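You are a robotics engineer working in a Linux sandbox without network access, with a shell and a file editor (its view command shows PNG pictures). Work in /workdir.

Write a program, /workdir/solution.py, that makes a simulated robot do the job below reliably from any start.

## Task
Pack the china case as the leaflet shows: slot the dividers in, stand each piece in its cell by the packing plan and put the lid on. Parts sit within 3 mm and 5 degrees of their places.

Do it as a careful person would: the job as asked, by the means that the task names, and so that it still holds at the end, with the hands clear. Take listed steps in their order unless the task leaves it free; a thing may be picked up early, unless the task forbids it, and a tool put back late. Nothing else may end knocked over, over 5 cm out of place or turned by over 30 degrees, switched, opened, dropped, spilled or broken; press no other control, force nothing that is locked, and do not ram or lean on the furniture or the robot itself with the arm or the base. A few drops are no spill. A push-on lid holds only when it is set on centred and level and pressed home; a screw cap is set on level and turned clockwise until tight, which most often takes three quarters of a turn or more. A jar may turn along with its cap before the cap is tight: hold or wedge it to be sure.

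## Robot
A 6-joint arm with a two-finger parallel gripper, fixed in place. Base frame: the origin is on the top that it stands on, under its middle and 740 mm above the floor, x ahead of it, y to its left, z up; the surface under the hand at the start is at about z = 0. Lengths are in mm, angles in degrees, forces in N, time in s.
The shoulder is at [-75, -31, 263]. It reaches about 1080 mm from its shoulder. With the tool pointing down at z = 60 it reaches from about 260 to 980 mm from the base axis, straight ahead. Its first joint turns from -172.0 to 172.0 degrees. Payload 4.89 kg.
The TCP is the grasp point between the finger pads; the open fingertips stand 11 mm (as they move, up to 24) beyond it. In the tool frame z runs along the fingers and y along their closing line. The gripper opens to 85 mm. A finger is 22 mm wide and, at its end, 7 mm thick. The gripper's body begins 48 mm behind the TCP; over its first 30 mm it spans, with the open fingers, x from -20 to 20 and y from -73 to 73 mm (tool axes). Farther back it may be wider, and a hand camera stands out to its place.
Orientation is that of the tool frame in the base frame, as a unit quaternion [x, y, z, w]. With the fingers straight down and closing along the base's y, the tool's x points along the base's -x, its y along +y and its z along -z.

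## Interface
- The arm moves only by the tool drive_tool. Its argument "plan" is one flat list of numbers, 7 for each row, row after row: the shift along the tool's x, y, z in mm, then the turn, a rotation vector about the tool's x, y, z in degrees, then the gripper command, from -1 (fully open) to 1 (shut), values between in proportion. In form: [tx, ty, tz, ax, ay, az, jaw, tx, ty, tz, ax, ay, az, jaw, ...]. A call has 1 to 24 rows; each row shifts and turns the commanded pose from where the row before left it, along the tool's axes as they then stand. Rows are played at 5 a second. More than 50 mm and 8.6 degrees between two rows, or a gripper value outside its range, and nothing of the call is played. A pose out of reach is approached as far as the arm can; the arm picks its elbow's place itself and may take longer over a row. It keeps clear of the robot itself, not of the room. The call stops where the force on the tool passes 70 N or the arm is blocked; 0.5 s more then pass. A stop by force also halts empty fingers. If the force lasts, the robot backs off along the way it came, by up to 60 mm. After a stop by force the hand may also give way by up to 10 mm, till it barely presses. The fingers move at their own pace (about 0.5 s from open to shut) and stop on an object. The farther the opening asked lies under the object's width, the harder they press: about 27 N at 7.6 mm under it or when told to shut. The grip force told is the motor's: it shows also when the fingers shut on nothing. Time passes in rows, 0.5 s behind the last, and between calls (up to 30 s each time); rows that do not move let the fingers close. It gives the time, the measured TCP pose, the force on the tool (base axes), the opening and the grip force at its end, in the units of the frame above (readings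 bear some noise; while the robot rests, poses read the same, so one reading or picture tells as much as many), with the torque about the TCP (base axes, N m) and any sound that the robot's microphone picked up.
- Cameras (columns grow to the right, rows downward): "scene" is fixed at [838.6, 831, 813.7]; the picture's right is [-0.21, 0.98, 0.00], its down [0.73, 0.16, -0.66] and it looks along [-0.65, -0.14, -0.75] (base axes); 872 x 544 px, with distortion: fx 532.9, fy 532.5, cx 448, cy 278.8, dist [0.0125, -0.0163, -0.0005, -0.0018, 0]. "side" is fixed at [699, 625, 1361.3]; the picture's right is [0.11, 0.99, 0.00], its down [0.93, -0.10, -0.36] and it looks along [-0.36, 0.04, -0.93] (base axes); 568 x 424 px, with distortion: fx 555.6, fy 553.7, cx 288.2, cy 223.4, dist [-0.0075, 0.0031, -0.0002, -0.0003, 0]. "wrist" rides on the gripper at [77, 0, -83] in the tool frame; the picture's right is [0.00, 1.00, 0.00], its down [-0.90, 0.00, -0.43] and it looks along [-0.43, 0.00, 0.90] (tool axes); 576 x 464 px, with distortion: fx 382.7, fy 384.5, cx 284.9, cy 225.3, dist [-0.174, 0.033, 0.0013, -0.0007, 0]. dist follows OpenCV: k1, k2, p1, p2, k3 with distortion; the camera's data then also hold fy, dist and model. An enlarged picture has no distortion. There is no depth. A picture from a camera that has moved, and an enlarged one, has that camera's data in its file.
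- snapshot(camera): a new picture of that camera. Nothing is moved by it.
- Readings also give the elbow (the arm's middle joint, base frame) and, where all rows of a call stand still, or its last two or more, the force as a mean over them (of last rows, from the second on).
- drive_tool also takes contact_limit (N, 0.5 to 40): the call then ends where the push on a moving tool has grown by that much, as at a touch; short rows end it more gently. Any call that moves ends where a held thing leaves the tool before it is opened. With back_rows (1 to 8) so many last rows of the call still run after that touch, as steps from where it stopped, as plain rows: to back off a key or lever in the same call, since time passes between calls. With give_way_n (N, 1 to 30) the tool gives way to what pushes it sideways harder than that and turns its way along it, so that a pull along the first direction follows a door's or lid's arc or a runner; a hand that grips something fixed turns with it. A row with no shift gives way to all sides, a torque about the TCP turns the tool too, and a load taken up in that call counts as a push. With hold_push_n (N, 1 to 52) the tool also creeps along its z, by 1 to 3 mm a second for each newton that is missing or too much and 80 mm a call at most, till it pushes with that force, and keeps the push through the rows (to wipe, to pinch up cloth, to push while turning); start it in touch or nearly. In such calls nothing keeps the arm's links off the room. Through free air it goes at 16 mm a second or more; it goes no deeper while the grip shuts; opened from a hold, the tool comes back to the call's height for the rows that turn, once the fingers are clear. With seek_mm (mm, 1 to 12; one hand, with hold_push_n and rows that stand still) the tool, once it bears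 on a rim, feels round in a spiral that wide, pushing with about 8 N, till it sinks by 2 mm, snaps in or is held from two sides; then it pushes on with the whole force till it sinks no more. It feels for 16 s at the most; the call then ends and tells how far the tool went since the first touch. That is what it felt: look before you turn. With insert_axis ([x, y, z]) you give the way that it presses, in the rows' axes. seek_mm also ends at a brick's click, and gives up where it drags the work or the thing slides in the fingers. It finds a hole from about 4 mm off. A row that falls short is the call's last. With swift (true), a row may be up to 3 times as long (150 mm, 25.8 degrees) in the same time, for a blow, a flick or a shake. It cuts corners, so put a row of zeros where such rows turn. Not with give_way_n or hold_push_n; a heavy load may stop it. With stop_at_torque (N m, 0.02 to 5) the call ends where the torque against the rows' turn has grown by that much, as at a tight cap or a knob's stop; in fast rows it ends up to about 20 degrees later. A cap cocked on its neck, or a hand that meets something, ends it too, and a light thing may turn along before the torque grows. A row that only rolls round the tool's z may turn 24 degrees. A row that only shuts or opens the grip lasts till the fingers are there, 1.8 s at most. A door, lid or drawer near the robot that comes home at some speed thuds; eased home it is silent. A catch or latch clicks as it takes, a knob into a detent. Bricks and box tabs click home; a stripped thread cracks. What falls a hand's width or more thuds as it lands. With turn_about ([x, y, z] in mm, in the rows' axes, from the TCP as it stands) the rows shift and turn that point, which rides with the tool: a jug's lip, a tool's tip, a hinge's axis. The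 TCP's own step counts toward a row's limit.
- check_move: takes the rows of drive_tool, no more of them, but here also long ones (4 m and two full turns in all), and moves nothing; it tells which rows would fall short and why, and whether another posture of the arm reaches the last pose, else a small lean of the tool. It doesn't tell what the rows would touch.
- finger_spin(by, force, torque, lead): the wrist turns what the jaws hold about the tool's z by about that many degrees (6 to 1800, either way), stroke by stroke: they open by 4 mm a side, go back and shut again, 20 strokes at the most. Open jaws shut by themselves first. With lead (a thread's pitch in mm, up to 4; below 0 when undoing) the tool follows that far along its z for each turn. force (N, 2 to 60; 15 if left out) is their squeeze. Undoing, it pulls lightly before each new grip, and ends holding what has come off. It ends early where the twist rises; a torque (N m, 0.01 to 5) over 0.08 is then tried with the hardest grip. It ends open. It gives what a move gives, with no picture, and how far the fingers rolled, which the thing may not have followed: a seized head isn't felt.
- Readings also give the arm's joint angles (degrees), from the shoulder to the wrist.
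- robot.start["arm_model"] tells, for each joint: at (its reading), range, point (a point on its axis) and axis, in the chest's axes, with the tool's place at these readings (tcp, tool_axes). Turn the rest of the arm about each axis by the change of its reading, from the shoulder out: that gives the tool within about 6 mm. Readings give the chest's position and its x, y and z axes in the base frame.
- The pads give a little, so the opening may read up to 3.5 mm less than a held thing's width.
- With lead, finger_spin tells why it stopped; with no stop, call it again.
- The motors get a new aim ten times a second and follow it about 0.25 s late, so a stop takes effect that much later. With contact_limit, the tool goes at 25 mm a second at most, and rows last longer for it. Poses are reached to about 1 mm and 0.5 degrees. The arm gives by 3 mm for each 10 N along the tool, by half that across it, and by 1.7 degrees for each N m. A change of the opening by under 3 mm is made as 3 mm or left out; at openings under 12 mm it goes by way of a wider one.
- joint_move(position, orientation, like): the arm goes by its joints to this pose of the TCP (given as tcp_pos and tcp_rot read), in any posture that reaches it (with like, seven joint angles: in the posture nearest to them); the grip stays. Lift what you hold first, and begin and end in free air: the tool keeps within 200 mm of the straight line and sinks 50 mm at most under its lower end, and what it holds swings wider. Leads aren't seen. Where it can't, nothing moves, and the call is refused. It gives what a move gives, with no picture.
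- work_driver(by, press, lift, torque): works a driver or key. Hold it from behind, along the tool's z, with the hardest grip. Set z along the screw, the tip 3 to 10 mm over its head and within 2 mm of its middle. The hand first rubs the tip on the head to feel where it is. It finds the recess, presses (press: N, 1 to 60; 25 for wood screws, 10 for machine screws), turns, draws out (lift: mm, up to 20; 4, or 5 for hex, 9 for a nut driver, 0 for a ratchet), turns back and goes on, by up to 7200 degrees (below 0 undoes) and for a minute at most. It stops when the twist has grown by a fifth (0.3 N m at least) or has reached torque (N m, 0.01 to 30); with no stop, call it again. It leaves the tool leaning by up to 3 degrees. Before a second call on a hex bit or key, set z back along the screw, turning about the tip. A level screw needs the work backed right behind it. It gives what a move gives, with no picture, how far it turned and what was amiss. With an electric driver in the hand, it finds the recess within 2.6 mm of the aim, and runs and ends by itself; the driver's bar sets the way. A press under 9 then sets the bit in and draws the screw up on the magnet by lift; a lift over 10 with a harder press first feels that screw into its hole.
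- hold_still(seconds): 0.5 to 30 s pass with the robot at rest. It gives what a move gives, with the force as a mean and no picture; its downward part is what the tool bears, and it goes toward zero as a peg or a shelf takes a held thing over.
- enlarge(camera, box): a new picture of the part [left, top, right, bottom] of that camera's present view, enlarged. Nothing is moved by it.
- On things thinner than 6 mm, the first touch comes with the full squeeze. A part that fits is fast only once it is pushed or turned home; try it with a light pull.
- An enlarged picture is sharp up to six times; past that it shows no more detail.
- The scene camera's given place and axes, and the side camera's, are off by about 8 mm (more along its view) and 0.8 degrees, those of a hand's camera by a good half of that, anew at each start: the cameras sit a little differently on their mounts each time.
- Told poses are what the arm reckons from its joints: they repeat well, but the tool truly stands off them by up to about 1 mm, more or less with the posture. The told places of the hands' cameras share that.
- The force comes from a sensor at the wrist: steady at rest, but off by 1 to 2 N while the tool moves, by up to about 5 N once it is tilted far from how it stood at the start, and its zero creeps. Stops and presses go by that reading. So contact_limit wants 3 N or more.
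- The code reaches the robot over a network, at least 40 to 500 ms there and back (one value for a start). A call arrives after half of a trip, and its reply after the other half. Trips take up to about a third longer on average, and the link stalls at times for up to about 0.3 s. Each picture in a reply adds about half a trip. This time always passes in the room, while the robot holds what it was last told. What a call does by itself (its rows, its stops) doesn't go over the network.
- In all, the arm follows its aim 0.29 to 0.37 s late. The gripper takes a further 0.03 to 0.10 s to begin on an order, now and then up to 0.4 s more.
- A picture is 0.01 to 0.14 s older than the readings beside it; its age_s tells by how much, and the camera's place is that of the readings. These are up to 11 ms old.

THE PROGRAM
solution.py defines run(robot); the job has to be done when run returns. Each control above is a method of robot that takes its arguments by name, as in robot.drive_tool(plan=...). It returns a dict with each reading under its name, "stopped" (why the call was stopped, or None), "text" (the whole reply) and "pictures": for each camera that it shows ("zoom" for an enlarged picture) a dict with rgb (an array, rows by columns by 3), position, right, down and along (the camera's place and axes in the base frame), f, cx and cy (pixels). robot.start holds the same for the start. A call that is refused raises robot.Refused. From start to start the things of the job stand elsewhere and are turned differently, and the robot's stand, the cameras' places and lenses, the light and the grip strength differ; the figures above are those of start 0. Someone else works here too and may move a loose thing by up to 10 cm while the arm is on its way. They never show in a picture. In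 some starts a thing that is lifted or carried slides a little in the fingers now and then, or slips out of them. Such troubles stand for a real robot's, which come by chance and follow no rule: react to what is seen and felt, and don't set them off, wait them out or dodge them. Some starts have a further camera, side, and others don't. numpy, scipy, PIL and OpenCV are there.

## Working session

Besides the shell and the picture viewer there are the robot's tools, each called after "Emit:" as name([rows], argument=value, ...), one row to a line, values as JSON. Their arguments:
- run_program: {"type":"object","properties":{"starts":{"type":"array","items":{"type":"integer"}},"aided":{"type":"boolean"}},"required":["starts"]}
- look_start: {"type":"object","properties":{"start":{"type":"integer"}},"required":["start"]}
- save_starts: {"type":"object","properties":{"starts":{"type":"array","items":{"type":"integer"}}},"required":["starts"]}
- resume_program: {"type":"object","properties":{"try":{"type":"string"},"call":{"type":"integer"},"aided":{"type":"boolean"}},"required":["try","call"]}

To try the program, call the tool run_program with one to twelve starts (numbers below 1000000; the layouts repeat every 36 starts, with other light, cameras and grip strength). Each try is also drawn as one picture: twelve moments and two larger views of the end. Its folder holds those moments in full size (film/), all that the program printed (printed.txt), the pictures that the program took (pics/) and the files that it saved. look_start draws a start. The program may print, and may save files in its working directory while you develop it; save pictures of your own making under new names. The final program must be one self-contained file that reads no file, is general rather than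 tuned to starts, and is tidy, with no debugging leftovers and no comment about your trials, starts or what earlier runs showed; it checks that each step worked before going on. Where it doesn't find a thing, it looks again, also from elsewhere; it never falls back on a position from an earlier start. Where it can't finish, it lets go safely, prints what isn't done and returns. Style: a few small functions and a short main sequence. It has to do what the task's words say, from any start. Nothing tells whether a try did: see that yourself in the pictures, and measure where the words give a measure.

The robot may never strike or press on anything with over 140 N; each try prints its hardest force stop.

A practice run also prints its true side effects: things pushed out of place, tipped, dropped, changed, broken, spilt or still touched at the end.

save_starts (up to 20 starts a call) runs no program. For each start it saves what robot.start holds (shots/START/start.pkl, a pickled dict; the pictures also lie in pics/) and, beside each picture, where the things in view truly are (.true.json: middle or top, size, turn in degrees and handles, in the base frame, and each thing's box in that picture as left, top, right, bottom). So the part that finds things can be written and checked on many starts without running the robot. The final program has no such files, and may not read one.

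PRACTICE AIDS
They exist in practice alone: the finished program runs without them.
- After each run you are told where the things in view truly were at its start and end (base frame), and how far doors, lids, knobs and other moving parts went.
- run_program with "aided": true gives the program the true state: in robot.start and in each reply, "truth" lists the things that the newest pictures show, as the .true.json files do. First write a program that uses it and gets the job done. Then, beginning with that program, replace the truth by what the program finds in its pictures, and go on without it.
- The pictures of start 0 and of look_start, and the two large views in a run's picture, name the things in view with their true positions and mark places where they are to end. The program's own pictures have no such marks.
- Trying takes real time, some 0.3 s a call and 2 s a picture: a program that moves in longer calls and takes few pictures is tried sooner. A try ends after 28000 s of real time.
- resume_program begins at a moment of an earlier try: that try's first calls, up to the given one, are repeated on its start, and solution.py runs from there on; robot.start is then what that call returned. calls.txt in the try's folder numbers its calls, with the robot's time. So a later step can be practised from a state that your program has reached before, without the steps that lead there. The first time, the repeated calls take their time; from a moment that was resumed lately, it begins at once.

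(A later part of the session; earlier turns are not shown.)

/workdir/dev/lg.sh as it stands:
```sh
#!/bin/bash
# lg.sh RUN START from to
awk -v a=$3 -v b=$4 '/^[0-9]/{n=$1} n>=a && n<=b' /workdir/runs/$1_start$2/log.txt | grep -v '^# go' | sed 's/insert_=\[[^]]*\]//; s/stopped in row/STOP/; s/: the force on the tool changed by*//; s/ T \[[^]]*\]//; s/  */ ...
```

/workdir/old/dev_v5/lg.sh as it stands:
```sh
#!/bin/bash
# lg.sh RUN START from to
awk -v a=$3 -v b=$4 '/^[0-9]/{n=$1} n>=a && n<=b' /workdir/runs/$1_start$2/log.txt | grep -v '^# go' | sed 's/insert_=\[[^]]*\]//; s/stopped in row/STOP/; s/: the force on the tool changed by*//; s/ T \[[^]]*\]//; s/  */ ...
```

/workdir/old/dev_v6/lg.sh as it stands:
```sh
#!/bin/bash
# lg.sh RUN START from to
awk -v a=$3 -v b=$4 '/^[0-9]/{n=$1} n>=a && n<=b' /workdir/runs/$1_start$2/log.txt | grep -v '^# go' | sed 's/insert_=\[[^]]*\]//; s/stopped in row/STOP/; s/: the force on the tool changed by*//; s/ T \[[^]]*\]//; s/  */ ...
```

Emit:
run_program(starts=[4044,4045,4046,4047,4048,4049,4050,4051,4052,4053,4054,4055], aided=true)

```text
start 4044: the program ran to its end; ended at 853 s after 580 calls; force stops 0; side effects: none; picture: runs/038_start4044/film.png
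truly, at the start (base frame, mm): china case middle [700.0, -192.0, 25.0], turned -117.0 degrees; long divider middle [493.0, 76.0, 26.0], turned -43.0 degrees; short divider middle [392.0, 74.0, 26.0], turned -43.0 degrees; short divider middle [499.0, -25.0, 26.0], turned -43.0 degrees; short divider middle [469.0, 50.0, 26.0], turned -43.0 degrees; egg cup middle [842.0, -266.0, 31.0], turned -60.0 degrees; egg cup middle [963.0, -517.0, 31.0], turned -38.0 degrees; egg cup middle [940.0, -213.0, 31.0], turned -43.0 degrees; egg cup middle [720.0, -549.0, 31.0], turned -87.0 degrees; cordial cup middle [746.0, -388.0, 32.0], turned -109.0 degrees; cordial cup middle [909.0, -357.0, 32.0], turned 61.0 degrees; salt shaker middle [1029.0, -316.0, 33.0], turned -129.0 degrees; pepper shaker middle [683.0, -456.0, 33.0], turned 84.0 degrees; china case lid middle [347.0, -79.0, 33.0], turned 150.0 degrees
truly, at the end (base frame, mm): china case middle [700.0, -193.0, 25.0], turned -117.0 degrees; long divider middle [701.0, -193.0, 29.0], turned -117.0 degrees; short divider middle [726.0, -143.0, 29.0], turned 153.0 degrees; short divider middle [675.0, -243.0, 29.0], turned 153.0 degrees; short divider middle [701.0, -193.0, 29.0], turned 153.0 degrees; egg cup middle [763.0, -130.0, 39.0], turned -106.0 degrees; egg cup middle [688.0, -280.0, 39.0], turned -3.0 degrees; egg cup middle [687.0, -154.0, 39.0], turned 1.0 degrees; egg cup middle [713.0, -230.0, 39.0], turned -125.0 degrees; cordial cup middle [712.0, -105.0, 40.0], turned -153.0 degrees; cordial cup middle [663.0, -205.0, 40.0], turned 46.0 degrees; salt shaker middle [638.0, -256.0, 41.0], turned -104.0 degrees; pepper shaker middle [738.0, -180.0, 41.0], turned 37.0 degrees; china case lid middle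 [701.0, -194.0, 73.0], turned 63.0 degrees; leaflet middle [774.0, 143.0, 133.0], turned -44.0 degrees

start 4045: the program ran to its end; ended at 907 s after 643 calls; force stops 0; side effects: none; picture: runs/038_start4045/film.png
truly, at the start (base frame, mm): china case middle [581.0, -175.0, 25.0], turned -112.0 degrees; long divider middle [483.0, 164.0, 26.0], turned -36.0 degrees; short divider middle [383.0, 150.0, 26.0], turned -36.0 degrees; short divider middle [502.0, 64.0, 26.0], turned -36.0 degrees; short divider middle [463.0, 135.0, 26.0], turned -36.0 degrees; egg cup middle [866.0, -131.0, 31.0], turned 147.0 degrees; egg cup middle [955.0, -337.0, 31.0], turned 139.0 degrees; egg cup middle [863.0, -568.0, 31.0], turned -161.0 degrees; egg cup middle [747.0, -256.0, 31.0], turned -19.0 degrees; cordial cup middle [710.0, -596.0, 32.0], turned -56.0 degrees; cordial cup middle [882.0, -306.0, 32.0], turned -28.0 degrees; salt shaker middle [752.0, -383.0, 33.0], turned -141.0 degrees; pepper shaker middle [836.0, -216.0, 33.0], turned 79.0 degrees; china case lid middle [331.0, -47.0, 33.0], turned -56.0 degrees
truly, at the end (base frame, mm): china case middle [580.0, -174.0, 25.0], turned -112.0 degrees; long divider middle [581.0, -174.0, 29.0], turned -111.0 degrees; short divider middle [601.0, -122.0, 29.0], turned 158.0 degrees; short divider middle [561.0, -226.0, 29.0], turned 158.0 degrees; short divider middle [580.0, -174.0, 29.0], turned 159.0 degrees; egg cup middle [575.0, -263.0, 39.0], turned 103.0 degrees; egg cup middle [638.0, -105.0, 39.0], turned 133.0 degrees; egg cup middle [597.0, -210.0, 39.0], turned 164.0 degrees; egg cup middle [566.0, -137.0, 39.0], turned 25.0 degrees; cordial cup middle [546.0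, -189.0, 40.0], turned -12.0 degrees; cordial cup middle [586.0, -85.0, 40.0], turned 18.0 degrees; salt shaker middle [524.0, -241.0, 41.0], turned -96.0 degrees; pepper shaker middle [617.0, -157.0, 41.0], turned 124.0 degrees; china case lid middle [581.0, -173.0, 73.0], turned -112.0 degrees; leaflet middle [718.0, 181.0, 133.0], turned -49.0 degrees

start 4046: the program ran to its end; ended at 565 s after 514 calls; force stops 0; side effects: none; picture: runs/038_start4046/film.png
truly, at the start (base frame, mm): china case middle [604.0, -180.0, 25.0], turned -46.0 degrees; long divider middle [497.0, 162.0, 26.0], turned -22.0 degrees; short divider middle [403.0, 125.0, 26.0], turned -22.0 degrees; short divider middle [539.0, 70.0, 26.0], turned -22.0 degrees; short divider middle [484.0, 130.0, 26.0], turned -22.0 degrees; egg cup middle [789.0, -269.0, 31.0], turned -61.0 degrees; egg cup middle [560.0, -396.0, 31.0], turned 44.0 degrees; egg cup middle [677.0, -499.0, 31.0], turned -31.0 degrees; egg cup middle [706.0, -321.0, 31.0], turned -88.0 degrees; cordial cup middle [759.0, -169.0, 32.0], turned -127.0 degrees; cordial cup middle [893.0, -163.0, 32.0], turned 66.0 degrees; salt shaker middle [748.0, -44.0, 33.0], turned 14.0 degrees; pepper shaker middle [502.0, -247.0, 33.0], turned 152.0 degrees; china case lid middle [306.0, -146.0, 33.0], turned -61.0 degrees; leaflet middle [751.0, 176.0, 133.0], turned -44.0 degrees; divider rack middle [484.0, 130.0, 9.0], turned -22.0 degrees
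truly, at the end (base frame, mm): china case middle [604.0, -181.0, 25.0], turned -46.0 degrees; long divider middle [604.0, -181.0, 29.0], turned -46.0 degrees; short divider middle [565.0, -141.0, 29.0], turned 44.0 degrees; short divider middle [643.0, -221.0, 29.0], turned 44.0 degrees; short divider middle [603.0, -181.0, 29.0], turned 44.0 degrees; egg cup middle [682.0, -222.0, 39.0], turned -17.0 degrees; egg cup middle [565.0, -101.0, 39.0], turned 89.0 degrees; egg cup middle [564.0, -181.0, 39.0], turned 14.0 degrees; egg cup middle [643.0, -183.0, 39.0], turned -43.0 degrees; cordial cup middle [525.0, -140.0, 40.0], turned -82.0 degrees; cordial cup middle [602.0, -221.0, 40.0], turned 22.0 degrees; salt shaker middle [642.0, -261.0, 41.0], turned 59.0 degrees; pepper shaker middle [605.0, -142.0, 41.0], turned -163.0 degrees; china case lid middle [604.0, -181.0, 73.0], turned -46.0 degrees

start 4047: the program ran to its end; ended at 771 s after 540 calls; force stops 0; side effects: none; picture: runs/038_start4047/film.png
truly, at the start (base frame, mm): china case middle [616.0, -242.0, 25.0], turned -40.0 degrees; long divider middle [503.0, 134.0, 26.0], turned -37.0 degrees; short divider middle [403.0, 123.0, 26.0], turned -37.0 degrees; short divider middle [519.0, 34.0, 26.0], turned -37.0 degrees; short divider middle [482.0, 106.0, 26.0], turned -37.0 degrees; egg cup middle [966.0, -340.0, 31.0], turned -137.0 degrees; egg cup middle [821.0, -269.0, 31.0], turned -177.0 degrees; egg cup middle [920.0, -272.0, 31.0], turned 57.0 degrees; egg cup middle [838.0, -492.0, 31.0], turned -39.0 degrees; cordial cup middle [892.0, -406.0, 32.0], turned 82.0 degrees; cordial cup middle [608.0, -424.0, 32.0], turned 35.0 degrees; salt shaker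 middle [753.0, -383.0, 33.0], turned 158.0 degrees; pepper shaker middle [694.0, -446.0, 33.0], turned 20.0 degrees; china case lid middle [301.0, -84.0, 33.0], turned -49.0 degrees
truly, at the end (base frame, mm): china case middle [615.0, -243.0, 25.0], turned -40.0 degrees; long divider middle [616.0, -243.0, 29.0], turned 140.0 degrees; short divider middle [573.0, -207.0, 29.0], turned 50.0 degrees; short divider middle [659.0, -280.0, 29.0], turned 50.0 degrees; short divider middle [616.0, -243.0, 29.0], turned 50.0 degrees; egg cup middle [570.0, -169.0, 39.0], turned -168.0 degrees; egg cup middle [698.0, -276.0, 39.0], turned -132.0 degrees; egg cup middle [576.0, -247.0, 39.0], turned 71.0 degrees; egg cup middle [655.0, -240.0, 39.0], turned -33.0 degrees; cordial cup middle [533.0, -211.0, 40.0], turned 77.0 degrees; cordial cup middle [619.0, -283.0, 40.0], turned 80.0 degrees; salt shaker middle [662.0, -319.0, 41.0], turned -158.0 degrees; pepper shaker middle [611.0, -203.0, 41.0], turned 65.0 degrees; china case lid middle [616.0, -244.0, 73.0], turned -40.0 degrees

start 4048: the program ran to its end; ended at 680 s after 538 calls; force stops 0; side effects: none; picture: runs/038_start4048/film.png
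truly, at the start (base frame, mm): china case middle [585.0, -261.0, 25.0], turned -179.0 degrees; long divider middle [854.0, -426.0, 26.0], turned 155.0 degrees; short divider middle [950.0, -393.0, 26.0], turned 155.0 degrees; short divider middle [817.0, -332.0, 26.0], turned 155.0 degrees; short divider middle [869.0, -394.0, 26.0], turned 155.0 degrees; egg cup middle [652.0, -142.0, 31.0], turned 159.0 degrees; egg cup middle [323.0, -311.0, 31.0], turned -99.0 degrees; egg cup middle [188.0, -274.0, 31.0], turned -117.0 degrees; egg cup middle [447.0, -454.0, 31.0], turned 136.0 degrees; cordial cup middle [478.0, -100.0, 32.0], turned -175.0 degrees; cordial cup middle [250.0, -17.0, 32.0], turned -59.0 degrees; salt shaker middle [251.0, -397.0, 33.0], turned 39.0 degrees; pepper shaker middle [137.0, -370.0, 33.0], turned 164.0 degrees; china case lid middle [901.0, -99.0, 33.0], turned 176.0 degrees; packing plan middle [284.0, -598.0, 113.0], turned 172.0 degrees; leaflet middle [750.0, -608.0, 133.0], turned -180.0 degrees
truly, at the end (base frame, mm): china case middle [585.0, -261.0, 25.0], turned -179.0 degrees; long divider middle [585.0, -261.0, 29.0], turned -179.0 degrees; short divider middle [529.0, -262.0, 29.0], turned 91.0 degrees; short divider middle [641.0, -261.0, 29.0], turned 91.0 degrees; short divider middle [585.0, -261.0, 29.0], turned 91.0 degrees; egg cup middle [669.0, -288.0, 39.0], turned -155.0 degrees; egg cup middle [502.0, -290.0, 39.0], turned -143.0 degrees; egg cup middle [557.0, -289.0, 39.0], turned -73.0 degrees; egg cup middle [612.0, -233.0, 39.0], turned -180.0 degrees; cordial cup middle [556.0, -233.0, 40.0], turned 140.0 degrees; cordial cup middle [667.0, -232.0, 40.0], turned -54.0 degrees; salt shaker middle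 [499.0, -234.0, 41.0], turned 83.0 degrees; pepper shaker middle [613.0, -288.0, 41.0], turned -151.0 degrees; china case lid middle [584.0, -262.0, 73.0], turned -179.0 degrees; divider rack middle [868.0, -395.0, 9.0], turned 155.0 degrees

start 4049: the program ran to its end; ended at 659 s after 518 calls; force stops 0; side effects: none; picture: runs/038_start4049/film.png
truly, at the start (base frame, mm): china case middle [639.0, -198.0, 25.0], turned -50.0 degrees; long divider middle [456.0, 91.0, 26.0], turned -36.0 degrees; short divider middle [356.0, 78.0, 26.0], turned -36.0 degrees; short divider middle [474.0, -8.0, 26.0], turned -36.0 degrees; short divider middle [435.0, 63.0, 26.0], turned -36.0 degrees; egg cup middle [753.0, -134.0, 31.0], turned 116.0 degrees; egg cup middle [656.0, -499.0, 31.0], turned 2.0 degrees; egg cup middle [782.0, -338.0, 31.0], turned -165.0 degrees; egg cup middle [913.0, -248.0, 31.0], turned 123.0 degrees; cordial cup middle [804.0, -475.0, 32.0], turned -28.0 degrees; cordial cup middle [705.0, -571.0, 32.0], turned 138.0 degrees; salt shaker middle [973.0, -398.0, 33.0], turned -39.0 degrees; pepper shaker middle [486.0, -244.0, 33.0], turned 4.0 degrees; china case lid middle [308.0, -71.0, 33.0], turned 129.0 degrees; leaflet middle [695.0, 146.0, 133.0], turned -46.0 degrees; divider rack middle [435.0, 63.0, 9.0], turned -36.0 degrees
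truly, at the end (base frame, mm): china case middle [640.0, -198.0, 25.0], turned -50.0 degrees; long divider middle [640.0, -198.0, 29.0], turned 130.0 degrees; short divider middle [604.0, -155.0, 29.0], turned 40.0 degrees; short divider middle [676.0, -241.0, 29.0], turned 40.0 degrees; short divider middle [641.0, -198.0, 29.0], turned 40.0 degrees; egg cup middle [715.0, -245.0, 39.0], turned 159.0 degrees; egg cup middle [608.0, -117.0, 39.0], turned 47.0 degrees; egg cup middle [680.0, -202.0, 39.0], turned -120.0 degrees; egg cup middle [599.0, -194.0, 39.0], turned 78.0 degrees; cordial cup middle [638.0, -237.0, 40.0], turned 15.0 degrees; cordial cup middle [563.0, -151.0, 40.0], turned 94.0 degrees; salt shaker middle [671.0, -281.0, 41.0], turned -74.0 degrees; pepper shaker middle [643.0, -159.0, 41.0], turned 49.0 degrees; china case lid middle [640.0, -198.0, 73.0], turned 130.0 degrees; leaflet middle [695.0, 146.0, 133.0], turned -46.0 degrees

start 4050: the program ran to its end; ended at 771 s after 537 calls; force stops 0; side effects: none; picture: runs/038_start4050/film.png
truly, at the start (base frame, mm): china case middle [629.0, -244.0, 25.0], turned -69.0 degrees; long divider middle [531.0, 111.0, 26.0], turned -45.0 degrees; short divider middle [430.0, 114.0, 26.0], turned -45.0 degrees; short divider middle [532.0, 10.0, 26.0], turned -45.0 degrees; short divider middle [506.0, 87.0, 26.0], turned -45.0 degrees; egg cup middle [895.0, -433.0, 31.0], turned 25.0 degrees; egg cup middle [517.0, -425.0, 31.0], turned -28.0 degrees; egg cup middle [802.0, -582.0, 31.0], turned 20.0 degrees; egg cup middle [897.0, -340.0, 31.0], turned -50.0 degrees; cordial cup middle [995.0, -361.0, 32.0], turned 155.0 degrees; cordial cup middle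 [745.0, -434.0, 32.0], turned -35.0 degrees; salt shaker middle [849.0, -223.0, 33.0], turned -39.0 degrees; pepper shaker middle [808.0, -328.0, 33.0], turned 93.0 degrees; china case lid middle [307.0, -142.0, 33.0], turned -19.0 degrees
truly, at the end (base frame, mm): china case middle [630.0, -244.0, 25.0], turned -69.0 degrees; long divider middle [630.0, -244.0, 29.0], turned -69.0 degrees; short divider middle [611.0, -191.0, 29.0], turned 21.0 degrees; short divider middle [650.0, -296.0, 29.0], turned 21.0 degrees; short divider middle [631.0, -243.0, 29.0], turned 21.0 degrees; egg cup middle [626.0, -156.0, 39.0], turned -30.0 degrees; egg cup middle [685.0, -312.0, 39.0], turned 17.0 degrees; egg cup middle [666.0, -260.0, 39.0], turned -35.0 degrees; egg cup middle [593.0, -228.0, 39.0], turned -54.0 degrees; cordial cup middle [613.0, -279.0, 40.0], turned 91.0 degrees; cordial cup middle [573.0, -174.0, 40.0], turned -80.0 degrees; salt shaker middle [633.0, -331.0, 41.0], turned -84.0 degrees; pepper shaker middle [646.0, -208.0, 41.0], turned 138.0 degrees; china case lid middle [629.0, -243.0, 73.0], turned -69.0 degrees

start 4051: the program ran to its end; ended at 618 s after 518 calls; force stops 1, the hardest at 70 N; side effects: none; picture: runs/038_start4051/film.png
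truly, at the start (base frame, mm): china case middle [647.0, -148.0, 25.0], turned -55.0 degrees; long divider middle [458.0, 149.0, 26.0], turned -52.0 degrees; short divider middle [357.0, 163.0, 26.0], turned -52.0 degrees; short divider middle [447.0, 48.0, 26.0], turned -52.0 degrees; short divider middle [430.0, 127.0, 26.0], turned -52.0 degrees; egg cup middle [690.0, 15.0, 31.0], turned 52.0 degrees; egg cup middle [830.0, -493.0, 31.0], turned -141.0 degrees; egg cup middle [872.0, -143.0, 31.0], turned -109.0 degrees; egg cup middle [705.0, -444.0, 31.0], turned 153.0 degrees; cordial cup middle [928.0, -233.0, 32.0], turned 110.0 degrees; cordial cup middle [554.0, -379.0, 32.0], turned -158.0 degrees; salt shaker middle [851.0, -366.0, 33.0], turned 169.0 degrees; pepper shaker middle [920.0, -325.0, 33.0], turned 66.0 degrees; china case lid middle [291.0, -37.0, 33.0], turned -63.0 degrees
truly, at the end (base frame, mm): china case middle [647.0, -148.0, 25.0], turned -55.0 degrees; long divider middle [647.0, -148.0, 29.0], turned -55.0 degrees; short divider middle [615.0, -102.0, 29.0], turned 35.0 degrees; short divider middle [647.0, -148.0, 29.0], turned 35.0 degrees; short divider middle [680.0, -193.0, 29.0], turned 35.0 degrees; egg cup middle [620.0, -64.0, 39.0], turned 6.0 degrees; egg cup middle [718.0, -200.0, 39.0], turned -136.0 degrees; egg cup middle [685.0, -155.0, 39.0], turned -154.0 degrees; egg cup middle [608.0, -143.0, 39.0], turned -162.0 degrees; cordial cup middle [576.0, -96.0, 40.0], turned 65.0 degrees; cordial cup middle [641.0, -186.0, 40.0], turned 158.0 degrees; salt shaker middle [673.0, -233.0, 41.0], turned 125.0 degrees; pepper shaker middle [654.0, -110.0, 41.0], turned 52.0 degrees; china case lid middle [646.0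, -148.0, 73.0], turned -55.0 degrees; leaflet middle [754.0, 173.0, 133.0], turned -45.0 degrees

start 4052: the program ran to its end; ended at 748 s after 636 calls; force stops 0; side effects: none; picture: runs/038_start4052/film.png
truly, at the start (base frame, mm): china case middle [548.0, -203.0, 25.0], turned 22.0 degrees; long divider middle [498.0, 125.0, 26.0], turned -44.0 degrees; short divider middle [396.0, 126.0, 26.0], turned -44.0 degrees; short divider middle [501.0, 24.0, 26.0], turned -44.0 degrees; short divider middle [473.0, 100.0, 26.0], turned -44.0 degrees; egg cup middle [827.0, -471.0, 31.0], turned 48.0 degrees; egg cup middle [931.0, -376.0, 31.0], turned 19.0 degrees; egg cup middle [689.0, -355.0, 31.0], turned -7.0 degrees; egg cup middle [811.0, -98.0, 31.0], turned -11.0 degrees; cordial cup middle [745.0, -218.0, 32.0], turned -123.0 degrees; cordial cup middle [577.0, -475.0, 32.0], turned -76.0 degrees; salt shaker middle [820.0, -296.0, 33.0], turned 4.0 degrees; pepper shaker middle [778.0, -539.0, 33.0], turned -115.0 degrees; china case lid middle [290.0, -50.0, 33.0], turned -60.0 degrees; divider rack middle [473.0, 100.0, 9.0], turned -44.0 degrees
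truly, at the end (base frame, mm): china case middle [547.0, -203.0, 25.0], turned 22.0 degrees; long divider middle [546.0, -203.0, 29.0], turned 22.0 degrees; short divider middle [494.0, -224.0, 29.0], turned -68.0 degrees; short divider middle [598.0, -182.0, 29.0], turned -68.0 degrees; short divider middle [546.0, -203.0, 29.0], turned -68.0 degrees; egg cup middle [612.0, -146.0, 39.0], turned -77.0 degrees; egg cup middle [457.0, -209.0, 39.0], turned 95.0 degrees; egg cup middle [530.0, -240.0, 39.0], turned -52.0 degrees; egg cup middle [560.0, -167.0, 39.0], turned -56.0 degrees; cordial cup middle [583.0, -219.0, 40.0], turned -79.0 degrees; cordial cup middle [480.0, -262.0, 40.0], turned -29.0 degrees; salt shaker middle [634.0, -199.0, 41.0], turned 49.0 degrees; pepper shaker middle [510.0, -188.0, 41.0], turned -160.0 degrees; china case lid middle [546.0, -203.0, 73.0], turned 22.0 degrees; divider rack middle [473.0, 100.0, 9.0], turned -44.0 degrees

start 4053: the program ran to its end; ended at 768 s after 573 calls; force stops 0; side effects: none; picture: runs/038_start4053/film.png
truly, at the start (base frame, mm): china case middle [514.0, -196.0, 25.0], turned -34.0 degrees; long divider middle [510.0, 113.0, 26.0], turned -53.0 degrees; short divider middle [410.0, 129.0, 26.0], turned -53.0 degrees; short divider middle [499.0, 13.0, 26.0], turned -53.0 degrees; short divider middle [482.0, 92.0, 26.0], turned -53.0 degrees; egg cup middle [501.0, -381.0, 31.0], turned 157.0 degrees; egg cup middle [849.0, -423.0, 31.0], turned 18.0 degrees; egg cup middle [813.0, -170.0, 31.0], turned 163.0 degrees; egg cup middle [741.0, -379.0, 31.0], turned -96.0 degrees; cordial cup middle [810.0, -330.0, 32.0], turned 140.0 degrees; cordial cup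 middle [700.0, -275.0, 32.0], turned 56.0 degrees; salt shaker middle [761.0, -238.0, 33.0], turned -166.0 degrees; pepper shaker middle [743.0, -126.0, 33.0], turned -147.0 degrees; china case lid middle [264.0, -98.0, 33.0], turned 30.0 degrees
truly, at the end (base frame, mm): china case middle [514.0, -196.0, 25.0], turned -34.0 degrees; long divider middle [514.0, -196.0, 29.0], turned 146.0 degrees; short divider middle [467.0, -164.0, 29.0], turned -124.0 degrees; short divider middle [560.0, -228.0, 29.0], turned -124.0 degrees; short divider middle [513.0, -196.0, 29.0], turned -124.0 degrees; egg cup middle [599.0, -220.0, 39.0], turned 113.0 degrees; egg cup middle [460.0, -124.0, 39.0], turned -19.0 degrees; egg cup middle [553.0, -189.0, 39.0], turned -152.0 degrees; egg cup middle [474.0, -203.0, 39.0], turned -140.0 degrees; cordial cup middle [428.0, -172.0, 40.0], turned 96.0 degrees; cordial cup middle [522.0, -234.0, 40.0], turned 10.0 degrees; salt shaker middle [567.0, -267.0, 41.0], turned 164.0 degrees; pepper shaker middle [506.0, -157.0, 41.0], turned 168.0 degrees; china case lid middle [513.0, -195.0, 73.0], turned -35.0 degrees; divider rack middle [482.0, 92.0, 9.0], turned -52.0 degrees

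start 4054: the program ran to its end; ended at 944 s after 574 calls; force stops 0; side effects: none; picture: runs/038_start4054/film.png
truly, at the start (base frame, mm): china case middle [691.0, 165.0, 25.0], turned -46.0 degrees; long divider middle [929.0, 245.0, 26.0], turned -148.0 degrees; short divider middle [955.0, 343.0, 26.0], turned -148.0 degrees; short divider middle [830.0, 267.0, 26.0], turned -148.0 degrees; short divider middle [911.0, 275.0, 26.0], turned -148.0 degrees; egg cup middle [420.0, 38.0, 31.0], turned -50.0 degrees; egg cup middle [423.0, -299.0, 31.0], turned -105.0 degrees; egg cup middle [229.0, -64.0, 31.0], turned -80.0 degrees; egg cup middle [330.0, 68.0, 31.0], turned 75.0 degrees; cordial cup middle [499.0, -59.0, 32.0], turned -91.0 degrees; cordial cup middle [552.0, 112.0, 32.0], turned 47.0 degrees; salt shaker middle [272.0, -158.0, 33.0], turned -37.0 degrees; pepper shaker middle [589.0, 24.0, 33.0], turned -45.0 degrees; china case lid middle [768.0, 462.0, 33.0], turned -161.0 degrees; divider rack middle [911.0, 275.0, 9.0], turned -148.0 degrees; packing plan middle [647.0, -137.0, 113.0], turned -141.0 degrees
truly, at the end (base frame, mm): china case middle [690.0, 168.0, 25.0], turned -46.0 degrees; long divider middle [691.0, 169.0, 29.0], turned 134.0 degrees; short divider middle [730.0, 129.0, 29.0], turned -136.0 degrees; short divider middle [651.0, 209.0, 29.0], turned -136.0 degrees; short divider middle [690.0, 169.0, 29.0], turned -136.0 degrees; egg cup middle [769.0, 127.0, 39.0], turned -11.0 degrees; egg cup middle [650.0, 170.0, 39.0], turned -96.0 degrees; egg cup middle [730.0, 167.0, 39.0], turned 121.0 degrees; cordial cup middle [611.0, 209.0, 40.0], turned -47.0 degrees; cordial cup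 middle [689.0, 128.0, 40.0], turned 90.0 degrees; salt shaker middle [729.0, 89.0, 41.0], turned -43.0 degrees; pepper shaker middle [691.0, 208.0, 41.0], turned -91.0 degrees; china case lid middle [690.0, 169.0, 73.0], turned 134.0 degrees; packing plan middle [647.0, -137.0, 113.0], turned -141.0 degrees; leaflet middle [987.0, 62.0, 133.0], turned -135.0 degrees; divider rack middle [911.0, 276.0, 9.0], turned -148.0 degrees

start 4055: the program ran to its end; ended at 850 s after 551 calls; force stops 0; side effects: none; picture: runs/038_start4055/film.png
truly, at the start (base frame, mm): china case middle [548.0, -309.0, 25.0], turned 107.0 degrees; long divider middle [567.0, 49.0, 26.0], turned -48.0 degrees; short divider middle [466.0, 57.0, 26.0], turned -48.0 degrees; short divider middle [563.0, -52.0, 26.0], turned -48.0 degrees; short divider middle [541.0, 26.0, 26.0], turned -48.0 degrees; egg cup middle [746.0, -264.0, 31.0], turned -2.0 degrees; egg cup middle [883.0, -301.0, 31.0], turned -52.0 degrees; egg cup middle [988.0, -428.0, 31.0], turned 28.0 degrees; egg cup middle [859.0, -405.0, 31.0], turned 63.0 degrees; cordial cup middle [698.0, -493.0, 32.0], turned -79.0 degrees; cordial cup middle [822.0, -545.0, 32.0], turned -118.0 degrees; salt shaker middle [797.0, -353.0, 33.0], turned 104.0 degrees; pepper shaker middle [704.0, -149.0, 33.0], turned -171.0 degrees; china case lid middle [385.0, -52.0, 33.0], turned -41.0 degrees; divider rack middle [541.0, 26.0, 9.0], turned -48.0 degrees
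truly, at the end (base frame, mm): china case middle [548.0, -309.0, 25.0], turned 107.0 degrees; long divider middle [548.0, -309.0, 29.0], turned -73.0 degrees; short divider middle [565.0, -363.0, 29.0], turned 17.0 degrees; short divider middle [531.0, -256.0, 29.0], turned 17.0 degrees; short divider middle [548.0, -309.0, 29.0], turned 17.0 degrees; egg cup middle [496.0, -237.0, 39.0], turned -47.0 degrees; egg cup middle [546.0, -398.0, 39.0], turned -98.0 degrees; egg cup middle [513.0, -291.0, 39.0], turned 84.0 degrees; egg cup middle [582.0, -327.0, 39.0], turned 18.0 degrees; cordial cup middle [567.0, -274.0, 40.0], turned -34.0 degrees; cordial cup middle [600.0, -381.0, 40.0], turned -162.0 degrees; salt shaker middle [549.0, -222.0, 41.0], turned 149.0 degrees; pepper shaker middle [529.0, -344.0, 41.0], turned 144.0 degrees; china case lid middle [548.0, -310.0, 73.0], turned -73.0 degrees
```

```bash
cd /workdir; python3 dev/ver.py 038 8; grep -B3 -A2 "passed its" runs/038_start4051/log.txt | cut -c1-200; grep -c "WARN touching" runs/038_*/log.txt | grep -v ":0"; grep -h "WARN touching" runs/038_*/log.txt | sort | uniq -c
```

```text
4044 n8+4 piece 1.5 div 1.0 lid 1.4 z73 tilt 0 | 118:short divider SLIP; 402:pepper shaker is no longer there
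4045 n8+4 piece 2.5 div 2.0 lid 1.4 z73 tilt 0 | 91:long divider does not go into its slots; 147:long divider does not go into its slots
4046 n8+4 piece 1.4 div 1.0 lid 0.0 z73 tilt 0 | 
4047 n8+4 piece 2.0 div 1.5 lid 1.4 z73 tilt 0 | 336:blue egg cup is no longer there
4048 n8+4 piece 1.6 div 1.0 lid 1.4 z73 tilt 0 | 424:cordial cup is no longer there
4049 n8+4 piece 1.7 div 1.0 lid 0.0 z73 tilt 0 | 
4050 n8+4 piece 1.8 div 1.4 lid 1.4 z73 tilt 0 | 
4051 n8+4 piece 2.0 div 1.2 lid 1.0 z73 tilt 0 | 
4052 n8+4 piece 2.5 div 1.1 lid 1.0 z73 tilt 0 | 308:blue egg cup SLIP
4053 n8+4 piece 1.8 div 1.0 lid 1.4 z73 tilt 0 | 428:salt shaker is no longer there
4054 n8+4 piece 1.4 div 1.7 lid 1.0 z73 tilt 0 | 
4055 n8+4 piece 1.9 div 0.8 lid 1.0 z73 tilt 0 | 275:thing is in the way of the yellow egg cup
175 t229 r24 contact=3 [ 626.8 -162.6   56.3] h-144.7 F [0.4, 0.0, 0.4] T [0.02, 0.06, 0.05] o 3.9  | short divider [-24.9  -0.3 -22.3] yaw -0 tilt 0
176 t230 r4 contact=3 [ 626.8 -162.5   50.9] h-144.7 F [0.2, 0.1, 1.0] T [0.01, 0.02, 0.05] o 3.9 stopped in row 4: the force on the tool changed by | long divider [-24.9  -0.2 -21.9] yaw 90 tilt 0
# seated -0.1
177 t231 r1  [ 626.8 -162.5   50.7] h-144.7 F [0.1, -0.1, 0.3] T [0.02, 0.03, 0.04] o 6.9 stopped in row 1: the force on the tool passed its 
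178 t233 r6  [ 626.7 -162.6  170.5] h-144.7 F [0.2, -0.1, -0.6] T [0.03, 0.03, 0.04] o 14.0  
179 t234 r1  [ 626.7 -162.6  170.5] h-144.7 F [0.3, -0.4, -0.7] T [0.06, 0.05, 0.04] o 0.0  
```

```bash
cd /workdir; dev/lg.sh 038 4045 60 200 170 | grep -E "slid|wiggled|seated|pic.*long|STOP.*long" | cut -c1-150; for s in 4045 4052; do grep "^# sits" runs/038_start$s/log.txt | tail -9 | cut -c7-30 | tr '\n' ';'; echo; done; dev/lg.sh 038 4055 262 277 170 | grep -vE "^# (NO|WARN)"
```

```text
79 pic wrist | long divider [ 29.5 0.3 -22.6] yaw 0 tilt 0
# slid long divider [-1.3 0. -0. -0. ] 0.69 0
85 t99 r24 contact=3 [ 570.8 -201.4 88.7] h68.1 F [-0.3, 0.5, -0.6] o 4.0 STOP 11 | long divider [ 30.5 0.2 -22.7] yaw -0 tilt 1
87 t107 r17 contact=3 [ 570.2 -202.4 68.3] h68.0 F [0.0, -0.9, 0.2] o 4.0 STOP 10 | long divider [ 29.5 0.3 -19.3] yaw 0 tilt 9
# wiggled 1 17.3
89 t114 r9 contact=3 [ 570.8 -201.7 66.7] h68.0 F [0.4, -0.6, 0.4] o 4.0 STOP 2 | long divider [ 29.9 0. -18.7] yaw 0 tilt 10
# wiggled 1.6 15.7
91 t121 r9 contact=3 [ 570.6 -202.2 66.5] h68.2 F [-0.1, -0.6, 0.7] o 4.0 STOP 3 | long divider [ 29.1 0.4 -18.5] yaw -0 tilt 10
# wiggled 2.4 15.5
# seated 15.5
99 t138 r13 contact=3 [507.3 146.9 62.6] h144.1 F [-0.2, 0.1, -0.8] o 4.0 STOP 7 | long divider [ 29.7 0.4 -18.6] yaw -0 tilt 9
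101 t145 r5 contact=3 [507.5 147. 52.8] h144.3 F [0.1, 0.0, -0.7] o 4.0 STOP 3 | long divider [ 29.8 0.5 -21.8] yaw -0 tilt 2
# wiggled 1 4.8
103 t152 r2 contact=3 [508. 146.7 48.4] h144.3 F [0.5, 0.1, -0.6] o 4.0 STOP 2 | long divider [ 29.6 -0. -22.4] yaw -0 tilt 0
# wiggled 1.6 0.4
# seated 0.4
104 t153 r2 contact=6 [507.9 146.9 48.4] h144.4 F [0.3, 0.3, -0.1] o 4.0 STOP 2 | long divider [ 29.4 0. -22.4] yaw -0 tilt 0
135 pic wrist | long divider [ 28.7 0.4 -22.2] yaw -0 tilt 0
# slid long divider [-1.8 0. -0. -0. ] 0.64 0
141 t202 r24 contact=3 [ 570.5 -200.6 88.1] h68.5 F [0.2, 0.5, -0.5] o 4.0 STOP 12 | long divider [ 28.6 -0. -21.1] yaw 1 tilt 1
143 t211 r16 contact=3 [ 570.1 -201.3 67.5] h68.1 F [0.8, -0.7, 0.8] o 4.0 STOP 8 | long divider [ 29.4 0.1 -18.5] yaw -0 tilt 9
# wiggled 1 16.5
145 t217 r9 contact=3 [ 570.1 -200.5 66.7] h68.2 F [0.4, -0.4, 0.2] o 4.0 STOP 3 | long divider [ 28.7 -0.3 -18.7] yaw -0 tilt 10
# wiggled 1.6 15.7
147 t224 r9 contact=3 [ 570.6 -201. 66.8] h68.4 F [0.1, -0.7, 0.4] o 4.0 STOP 3 | long divider [ 28. -0.1 -18.8] yaw 1 tilt 10
# wiggled 2.4 15.8
# seated 15.8
155 t242 r14 contact=3 [507.2 148. 59.9] h144.6 F [0.5, 0.2, -0.3] o 4.0 STOP 9 | long divider [ 28.2 0.4 -19.9] yaw 0 tilt 7
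157 t249 r5 contact=3 [507.1 148. 53. ] h144.0 F [-0.1, 0.1, -0.3] o 4.0 STOP 4 | long divider [ 28.7 -0.2 -21. ] yaw 0 tilt 2
# wiggled 1 5.0
159 t256 r2 contact=3 [508.1 147.9 48.3] h144.7 F [0.5, 0.4, 0.4] o 4.0 STOP 2 | long divider [ 29. 0.8 -22.3] yaw 0 tilt 0
# wiggled 1.6 0.3
# seated 0.3
160 t257 r2 contact=6 [508. 147.7 48.4] h144.7 F [0.9, 0.1, 0.6] o 4.0 STOP 2 | long divider [ 29. 0.6 -22.4] yaw 0 tilt 0
191 pic wrist | long divider [ 29. 0.7 -22.3] yaw -0 tilt 0
# slid long divider [-2. 0. -0. -0.] 0.68 0
197 t307 r24 contact=3 [ 570.2 -200.5 84.8] h68.8 F [0.8, 0.8, -0.6] o 4.0 STOP 13 | long divider [ 28.6 -0.5 -20.8] yaw 0 tilt 3
199 t314 r11 contact=3 [ 570.3 -200.8 64.1] h68.2 F [0.4, 0.3, -1.1] o 4.0 STOP 5 | long divider [ 28.9 -0. -21.1] yaw -0 tilt 2
# wiggled 1 13.1
# seated 13.1
 [ 0.3 -0. ] red 0.87 0.; [0.7 0.7] yellow 0.93 0; [ 0.6 -0. ] yellow 0.89; [-0.8 -0.1] blue 0.82 0; [0.8 0.8] blue 0.79 0.9; [-0.6  0.8] dark 0.83 0; [-0.3  1.5] white 0.93 ; [1.1 0.4] red 0.88 0.94; [0.3 0. ] red 0.86 0.96;
 [0.  0.3] red 0.85 0.93; [-1.   0.3] yellow 0.87; [-1.8  0.1] yellow 0.92; [-0.9  0.3] blue 0.85 0; [-1.5  0.4] blue 0.85 0; [-0.5  0.5] dark 0.88 0; [-1.1 -0.5] white 0.75 ; [ 0.2 -1.2] red 0.91 0.; [-0.1  0.2] red 0.87 0.;
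262 t427 r2 [ 862.6 -405.9 119.2] h-162.4 F [-0.4, -0.9, 0.9] o 61.2 
263 pic wrist 
264 t429 r1 [ 858.2 -404.5 113.6] h-162.4 F [-0.4, -1.3, 0.5] o 61.2 
265 t432 r9 contact=4 [ 857.8 -404.3 68.5] h-162.4 F [-0.3, -1.3, 1.0] o 61.2 
266 t434 r1 [ 857.7 -404.2 68.8] h-162.4 F [-0.4, -1.3, 0.6] o 43.9 | egg cup [ -0.6 -1.1 -37.8] yaw 45 tilt 0
# gripped yellow egg cup
267 t436 r6 [ 857.9 -405.1 169.8] h-162.4 F [-0.3, -1.3, -0.6] o 43.9 | egg cup [ -0.1 -0.1 -37.8] yaw 45 tilt 0
271 t441 r9 [ 581.1 -306. 169.5] h-117.9 F [0.1, -1.3, -0.5] o 43.9 | egg cup [ -0.8 -0.6 -37.5] yaw 45 tilt 0
272 pic wrist | egg cup [ -0.8 -0.6 -37.5] yaw 45 tilt 0
# still [ 0.11 -0.21 -0. ] [0.71]
# slid yellow egg cup [-0.5 -0. 0.6 -0. ] 0.79 0
274 t443 r2 [ 513.8 -291.9 169.9] h-117.6 F [0.1, -1.2, -0.7] o 43.9 | egg cup [ -0.9 -0.2 -37.9] yaw 46 tilt 0
275 t446 r18 contact=4 [ 513.9 -292.1 139.1] h-117.6 F [-0.4, -1.1, 0.9] o 43.9 STOP 9 | egg cup [ -1. -0.4 -38.1] yaw 46 tilt 0
# SETBACK something is in the way of the yellow egg cup
276 t447 r1 [ 513.8 -292. 139.1] h-117.6 F [-0.3, -1.2, 0.8] o 43.9 | egg cup [ -1. -0.3 -38.1] yaw 46 tilt 0
277 t449 r4 [ 513.7 -291.7 169.9] h-117.6 F [-0.5, -1.4, -1.0] o 43.9 | egg cup [ -1.6 -0.5 -37.9] yaw 46 tilt 0
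```

```bash
cd /workdir && ls dev && cat dev/build.sh && wc -l dev/s*.py && cat dev/s6_job.py
```

```text
base.py
build.sh
c_div.py
c_fall.py
cal1.py
cards.py
col.py
collect.py
data.py
dbg.py
div.pkl
env.py
ev.sh
fake.py
fall.pkl
geo.py
lg.sh
lint.py
meas.py
meas2.py
mont.py
rk.sh
s1_shapes.py
s2_vision.py
s3_arm.py
s4_bench.py
s5_hands.py
s6_job.py
scenes.pkl
show.py
sub.py
sum.py
t_cal.py
t_close.py
t_div.py
t_fall.py
t_fit.py
t_gl.py
t_hand.py
t_hand2.py
t_lid.py
t_pieces.py
t_plan.py
t_rack.py
t_salt.py
t_scene.py
t_sits.py
v_div.py
ver.py
x1.pkl
x_div.py
x_map.py
x_piece.py
x_rack.py
x_rack2.py
x_settle.py
x_wall.py
#!/bin/bash
cd /workdir
if [ "$1" = dbg ]; then cat dev/s[1-9]_*.py dev/dbg.py $2 > solution.py; else cat dev/s[1-9]_*.py | grep -v '^ *note(' > solution.py; fi
python3 -m py_compile solution.py && wc -l solution.py
  183 dev/s1_shapes.py
  358 dev/s2_vision.py
  217 dev/s3_arm.py
  200 dev/s4_bench.py
  252 dev/s5_hands.py
  191 dev/s6_job.py
    8 dev/show.py
    2 dev/sub.py
   21 dev/sum.py
 1432 total


# ---------------------------------------------------------------- the job

DIAGONALS = (45, 135, 225, 315)


def views_of_case(bench):
    """Six views of the case from above, turning all round, and four of its long sides."""
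    case, stops = bench.case, []
    above = Stance(np.array([*case[:2], ABOVE_ALL]), 0)
    for turn in range(-150, 151, 60):
        stops.append([lifted(above._replace(heading=posture(above)[0] + turn), -down) for down in (0, 50, 100)])
    for side, back, height in ((90, 115, 200), (90, -10, 170), (-90, -10, 170), (-90, 115, 200)):
        stops.append([Stance(place(case + [0, 0, side + turn], [-back, 0, height + up]), case[2] + side + turn)
                      for up in (0, 50, 100) for turn in (0, 15, -15, 30, -30)])
    for stances in stops:
        bench.go(bench.choose(stances, 85))
        yield bench.arm.look()


def survey(bench):
    """Find the things, the side of the case that bears the label, and how the wrist camera truly sits."""
    arm = bench.arm
    arm.move(at_height(arm.stance, ABOVE_ALL))
    fixed = [arm.look(camera) for camera in bench.cameras]
    for thing in (PLAN, LEAFLET, LID, RACK, CASE):
        score, pose = max((bench.glimpse(view, thing) for view in fixed), key=lambda found: found[0])
        note('glimpse', thing.name, round(score, 2), pose.round())
        if score > .45:
            bench.poses[thing.name] = pose
    bench.find(CASE, ABOVE_ALL)
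    views = list(views_of_case(bench))
    case, mount, met = calibrate(views, bench.case)
    note('calibrate', case.round(2), mount.round(2), met.round(2))
    require(met.min() > .45, 'the case did not stay in its place')
    arm.mount[:] = mount
    labels = [label_share(views, case + [0, 0, turn]) for turn in (0, 180)]
    note('labels', np.round(labels, 2))
    require(max(labels) > max(.1, 3 * min(labels)), 'the label on the case is not to be seen')
    bench.poses[CASE.name] = case + [0, 0, 180 * np.argmax(labels)]
    bench.find(LID)
    for view in views[:6]:
        bench.note_pieces(view)
    note('pieces', ' '.join('%s(%.0f,%.0f)' % (s.kind, *s.foot[:2]) for s in bench.loose))


def study_plan(bench):
    plans = (read_plan(view, bench.glimpse(view, PLAN)[1]) for view in bench.all_views())
    bench.plan = next(filter(None, plans), None)
    require(bench.plan, 'the packing plan cannot be read')


def take_divider(bench, item):
    for _ in range(3):
        view = bench.find(RACK)
        bench.racked = spot_dividers(view, bench.poses[RACK.name])
        found = sorted((pose for seen, _, pose in bench.racked if seen is item), key=lambda pose: apart(pose, SHOULDER_AT))
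        if found:
            bench.racked = [other for other in bench.racked if other[2] is not found[0]]
            pose = refine([view], item, found[0], (5, 3, 2, 1), (3, 3, 1))[0]
            return take(bench, item, approach(bench, grips(item, [*pose[:2], 0], (pose[2], pose[2] + 180)), item.width + 24))
        rack_again(bench, item, min(ROWS, key=[row for _, row, _ in bench.racked].count))
    raise Setback(f'the {item.name} does not stay in the rack')


def press_home(bench, item, point, heading):
    """Press a part that was put in place; if the fingers meet nothing there, it isn't fitted."""
    left = press(bench, place(bench.case, point), bench.case[2] + heading)
    if left < -2.5:
        bench.fitted.discard((item.name, *point))
    require(abs(left) < 1.8, f'the {item.name} is not home')


def slot_divider(bench, item, along):
    point, turn = ((16, 0, RIM), 0) if item is LONG else ((along, 16, RIM), 90)
    bench.find(CASE)
    if (item.name, *point) not in bench.fitted:
        take_divider(bench, item)
        seat = carry(bench, [along, 0, FLOOR - 5], (turn, turn + 180))
        require(insert(bench, seat, RIM - FLOOR, 14), f'the {item.name} does not go into its slots')
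        let_go(bench)
        bench.fitted.add((item.name, *point))
    press_home(bench, item, point, turn)


def bring_piece(bench, kind, cell):
    foot = bench.claim_piece(kind)
    take_piece(bench, kind, stand_up(bench, kind) if foot is None else foot)
    set_down(bench, carry(bench, [*cell, FLOOR], DIAGONALS))


def centre_piece(bench, item, foot, cell):
    """Ease a piece over to the middle of its cell."""
    stance = approach(bench, grips(item, foot, bench.case[2] + np.array(DIAGONALS)), item.width + 10)
    take(bench, item, stance, lift=5)
    seat = stance._replace(position=stance.position + bench.cell_floor(cell) - foot)
    bench.arm.move(lifted(seat, 5))
    set_down(bench, seat)


def pack_piece(bench, number):
    """Look into the piece's cell, and do what is wanting, until it stands in the middle."""
    kind, cell = bench.plan[number]
    for allowed in (1.7, 1.7, 2, 2.3, 2.6):
        foot = piece_in_cell(bench.find(CASE), kind, bench.cell_floor(cell))
        bench.packed.discard(cell)
        if foot is None:
            bring_piece(bench, kind, cell)
        elif apart(foot, bench.cell_floor(cell)) > allowed:
            centre_piece(bench, KINDS[kind].item, foot, cell)
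        else:
            bench.loose = [seen for seen in bench.loose if apart(seen.foot, foot) > 28]
            return bench.packed.add(cell)
    raise Setback(f'the {KINDS[kind].item.name} does not stay in the middle of its cell')


def take_lid(bench):
    """Lift the lid. If it lies under the edge of the robot's stand, it is drawn out from there first."""
    bench.find(LID)
    arm, pose = bench.arm, bench.poses[LID.name]
    stance = approach(bench, grips(COVER, [*pose[:2], 0], (pose[2], pose[2] + 180)), COVER.width + 20)
    take(bench, COVER, stance, lift=20)
    obstacles = bench.obstacles()
    aside = (stance._replace(position=stance.position + place((0, 0, bearing), [by, 0, 0]))
             for by in range(0, 90, 10) for bearing in range(0, 360, 30))
    clear = roomy(aside, lambda s: bench.room(line(s, at_height(s, TRAVEL), 8), COVER.width, obstacles), 16, -np.inf)
    stance = next(filter(bench.reaches, clear), stance)
    note('drawn', (stance.position - bench.held[1].position).round())
    bench.held = COVER, stance
    still_held = arm.move(lifted(stance, 20), step=10) and arm.move(at_height(stance, TRAVEL), step=20)
    require(still_held, 'the lid slipped out of the fingers')


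def close_lid(bench):
    point = (0, 0, SHOULDER + 66)
    if (COVER.name, *point) not in bench.fitted:
        view = bench.find(CASE)
        feet = [(piece_in_cell(view, kind, bench.cell_floor(cell)), bench.cell_floor(cell)) for kind, cell in bench.plan]
        for number, (foot, middle) in enumerate(feet):
            if foot is None or apart(foot, middle) > 2.1:
                pack_piece(bench, number)
        take_lid(bench)
        require(insert(bench, carry(bench, [0, 0, SHOULDER], (0, 180)), RIM - SHOULDER, 3), 'the lid does not go on')
        let_go(bench, 20)
        del bench.poses[LID.name]
        bench.fitted.add((COVER.name, *point))
    press_home(bench, COVER, point, 0)


def persist(bench, step, *details):
    """Do a step. After a setback: free the hand, look round there and try again. Gives the last setback, if any."""
    setback, bench.blocked = None, []
    for bench.setbacks in range(7):
        try:
            if setback:
                put_back(bench)
                if bench.plan:
                    bench.note_pieces(bench.look_at(bench.arm.position, 280, bench.arm.stance.heading))
            return step(bench, *details)
        except (Setback, ValueError, cv2.error) as error:  # the latter two: a picture that nothing can be fitted to
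            note('SETBACK', error)
            setback = error
    return setback


def withdraw(bench):
    """End with the hand open, empty and clear."""
    arm = bench.arm
    try:
        put_back(bench)
    except Setback:
        arm.feel_down(at_height(arm.stance, TIP), step=3, force=6)
        let_go(bench)
    arm.move(at_height(arm.stance, ABOVE_ALL))


STEPS = [('finding the things', survey), ('reading the plan', study_plan), (LONG.name, slot_divider, LONG, 0),
         *((SHORT.name, slot_divider, SHORT, along) for along in (-PITCH, 0, PITCH)),
         *((KINDS[kind].item.name, pack_piece, number) for number, kind in enumerate(CONTENTS)),
         (COVER.name, close_lid)]


def run(robot):
    bench = Bench(robot)
    for done, (_, *step) in enumerate(STEPS):
        setback = persist(bench, *step)
        if setback:
            print(f'Stopped, as {setback}. Not done: {", ".join(name for name, *_ in STEPS[done:])}.')
            break
    withdraw(bench)
```

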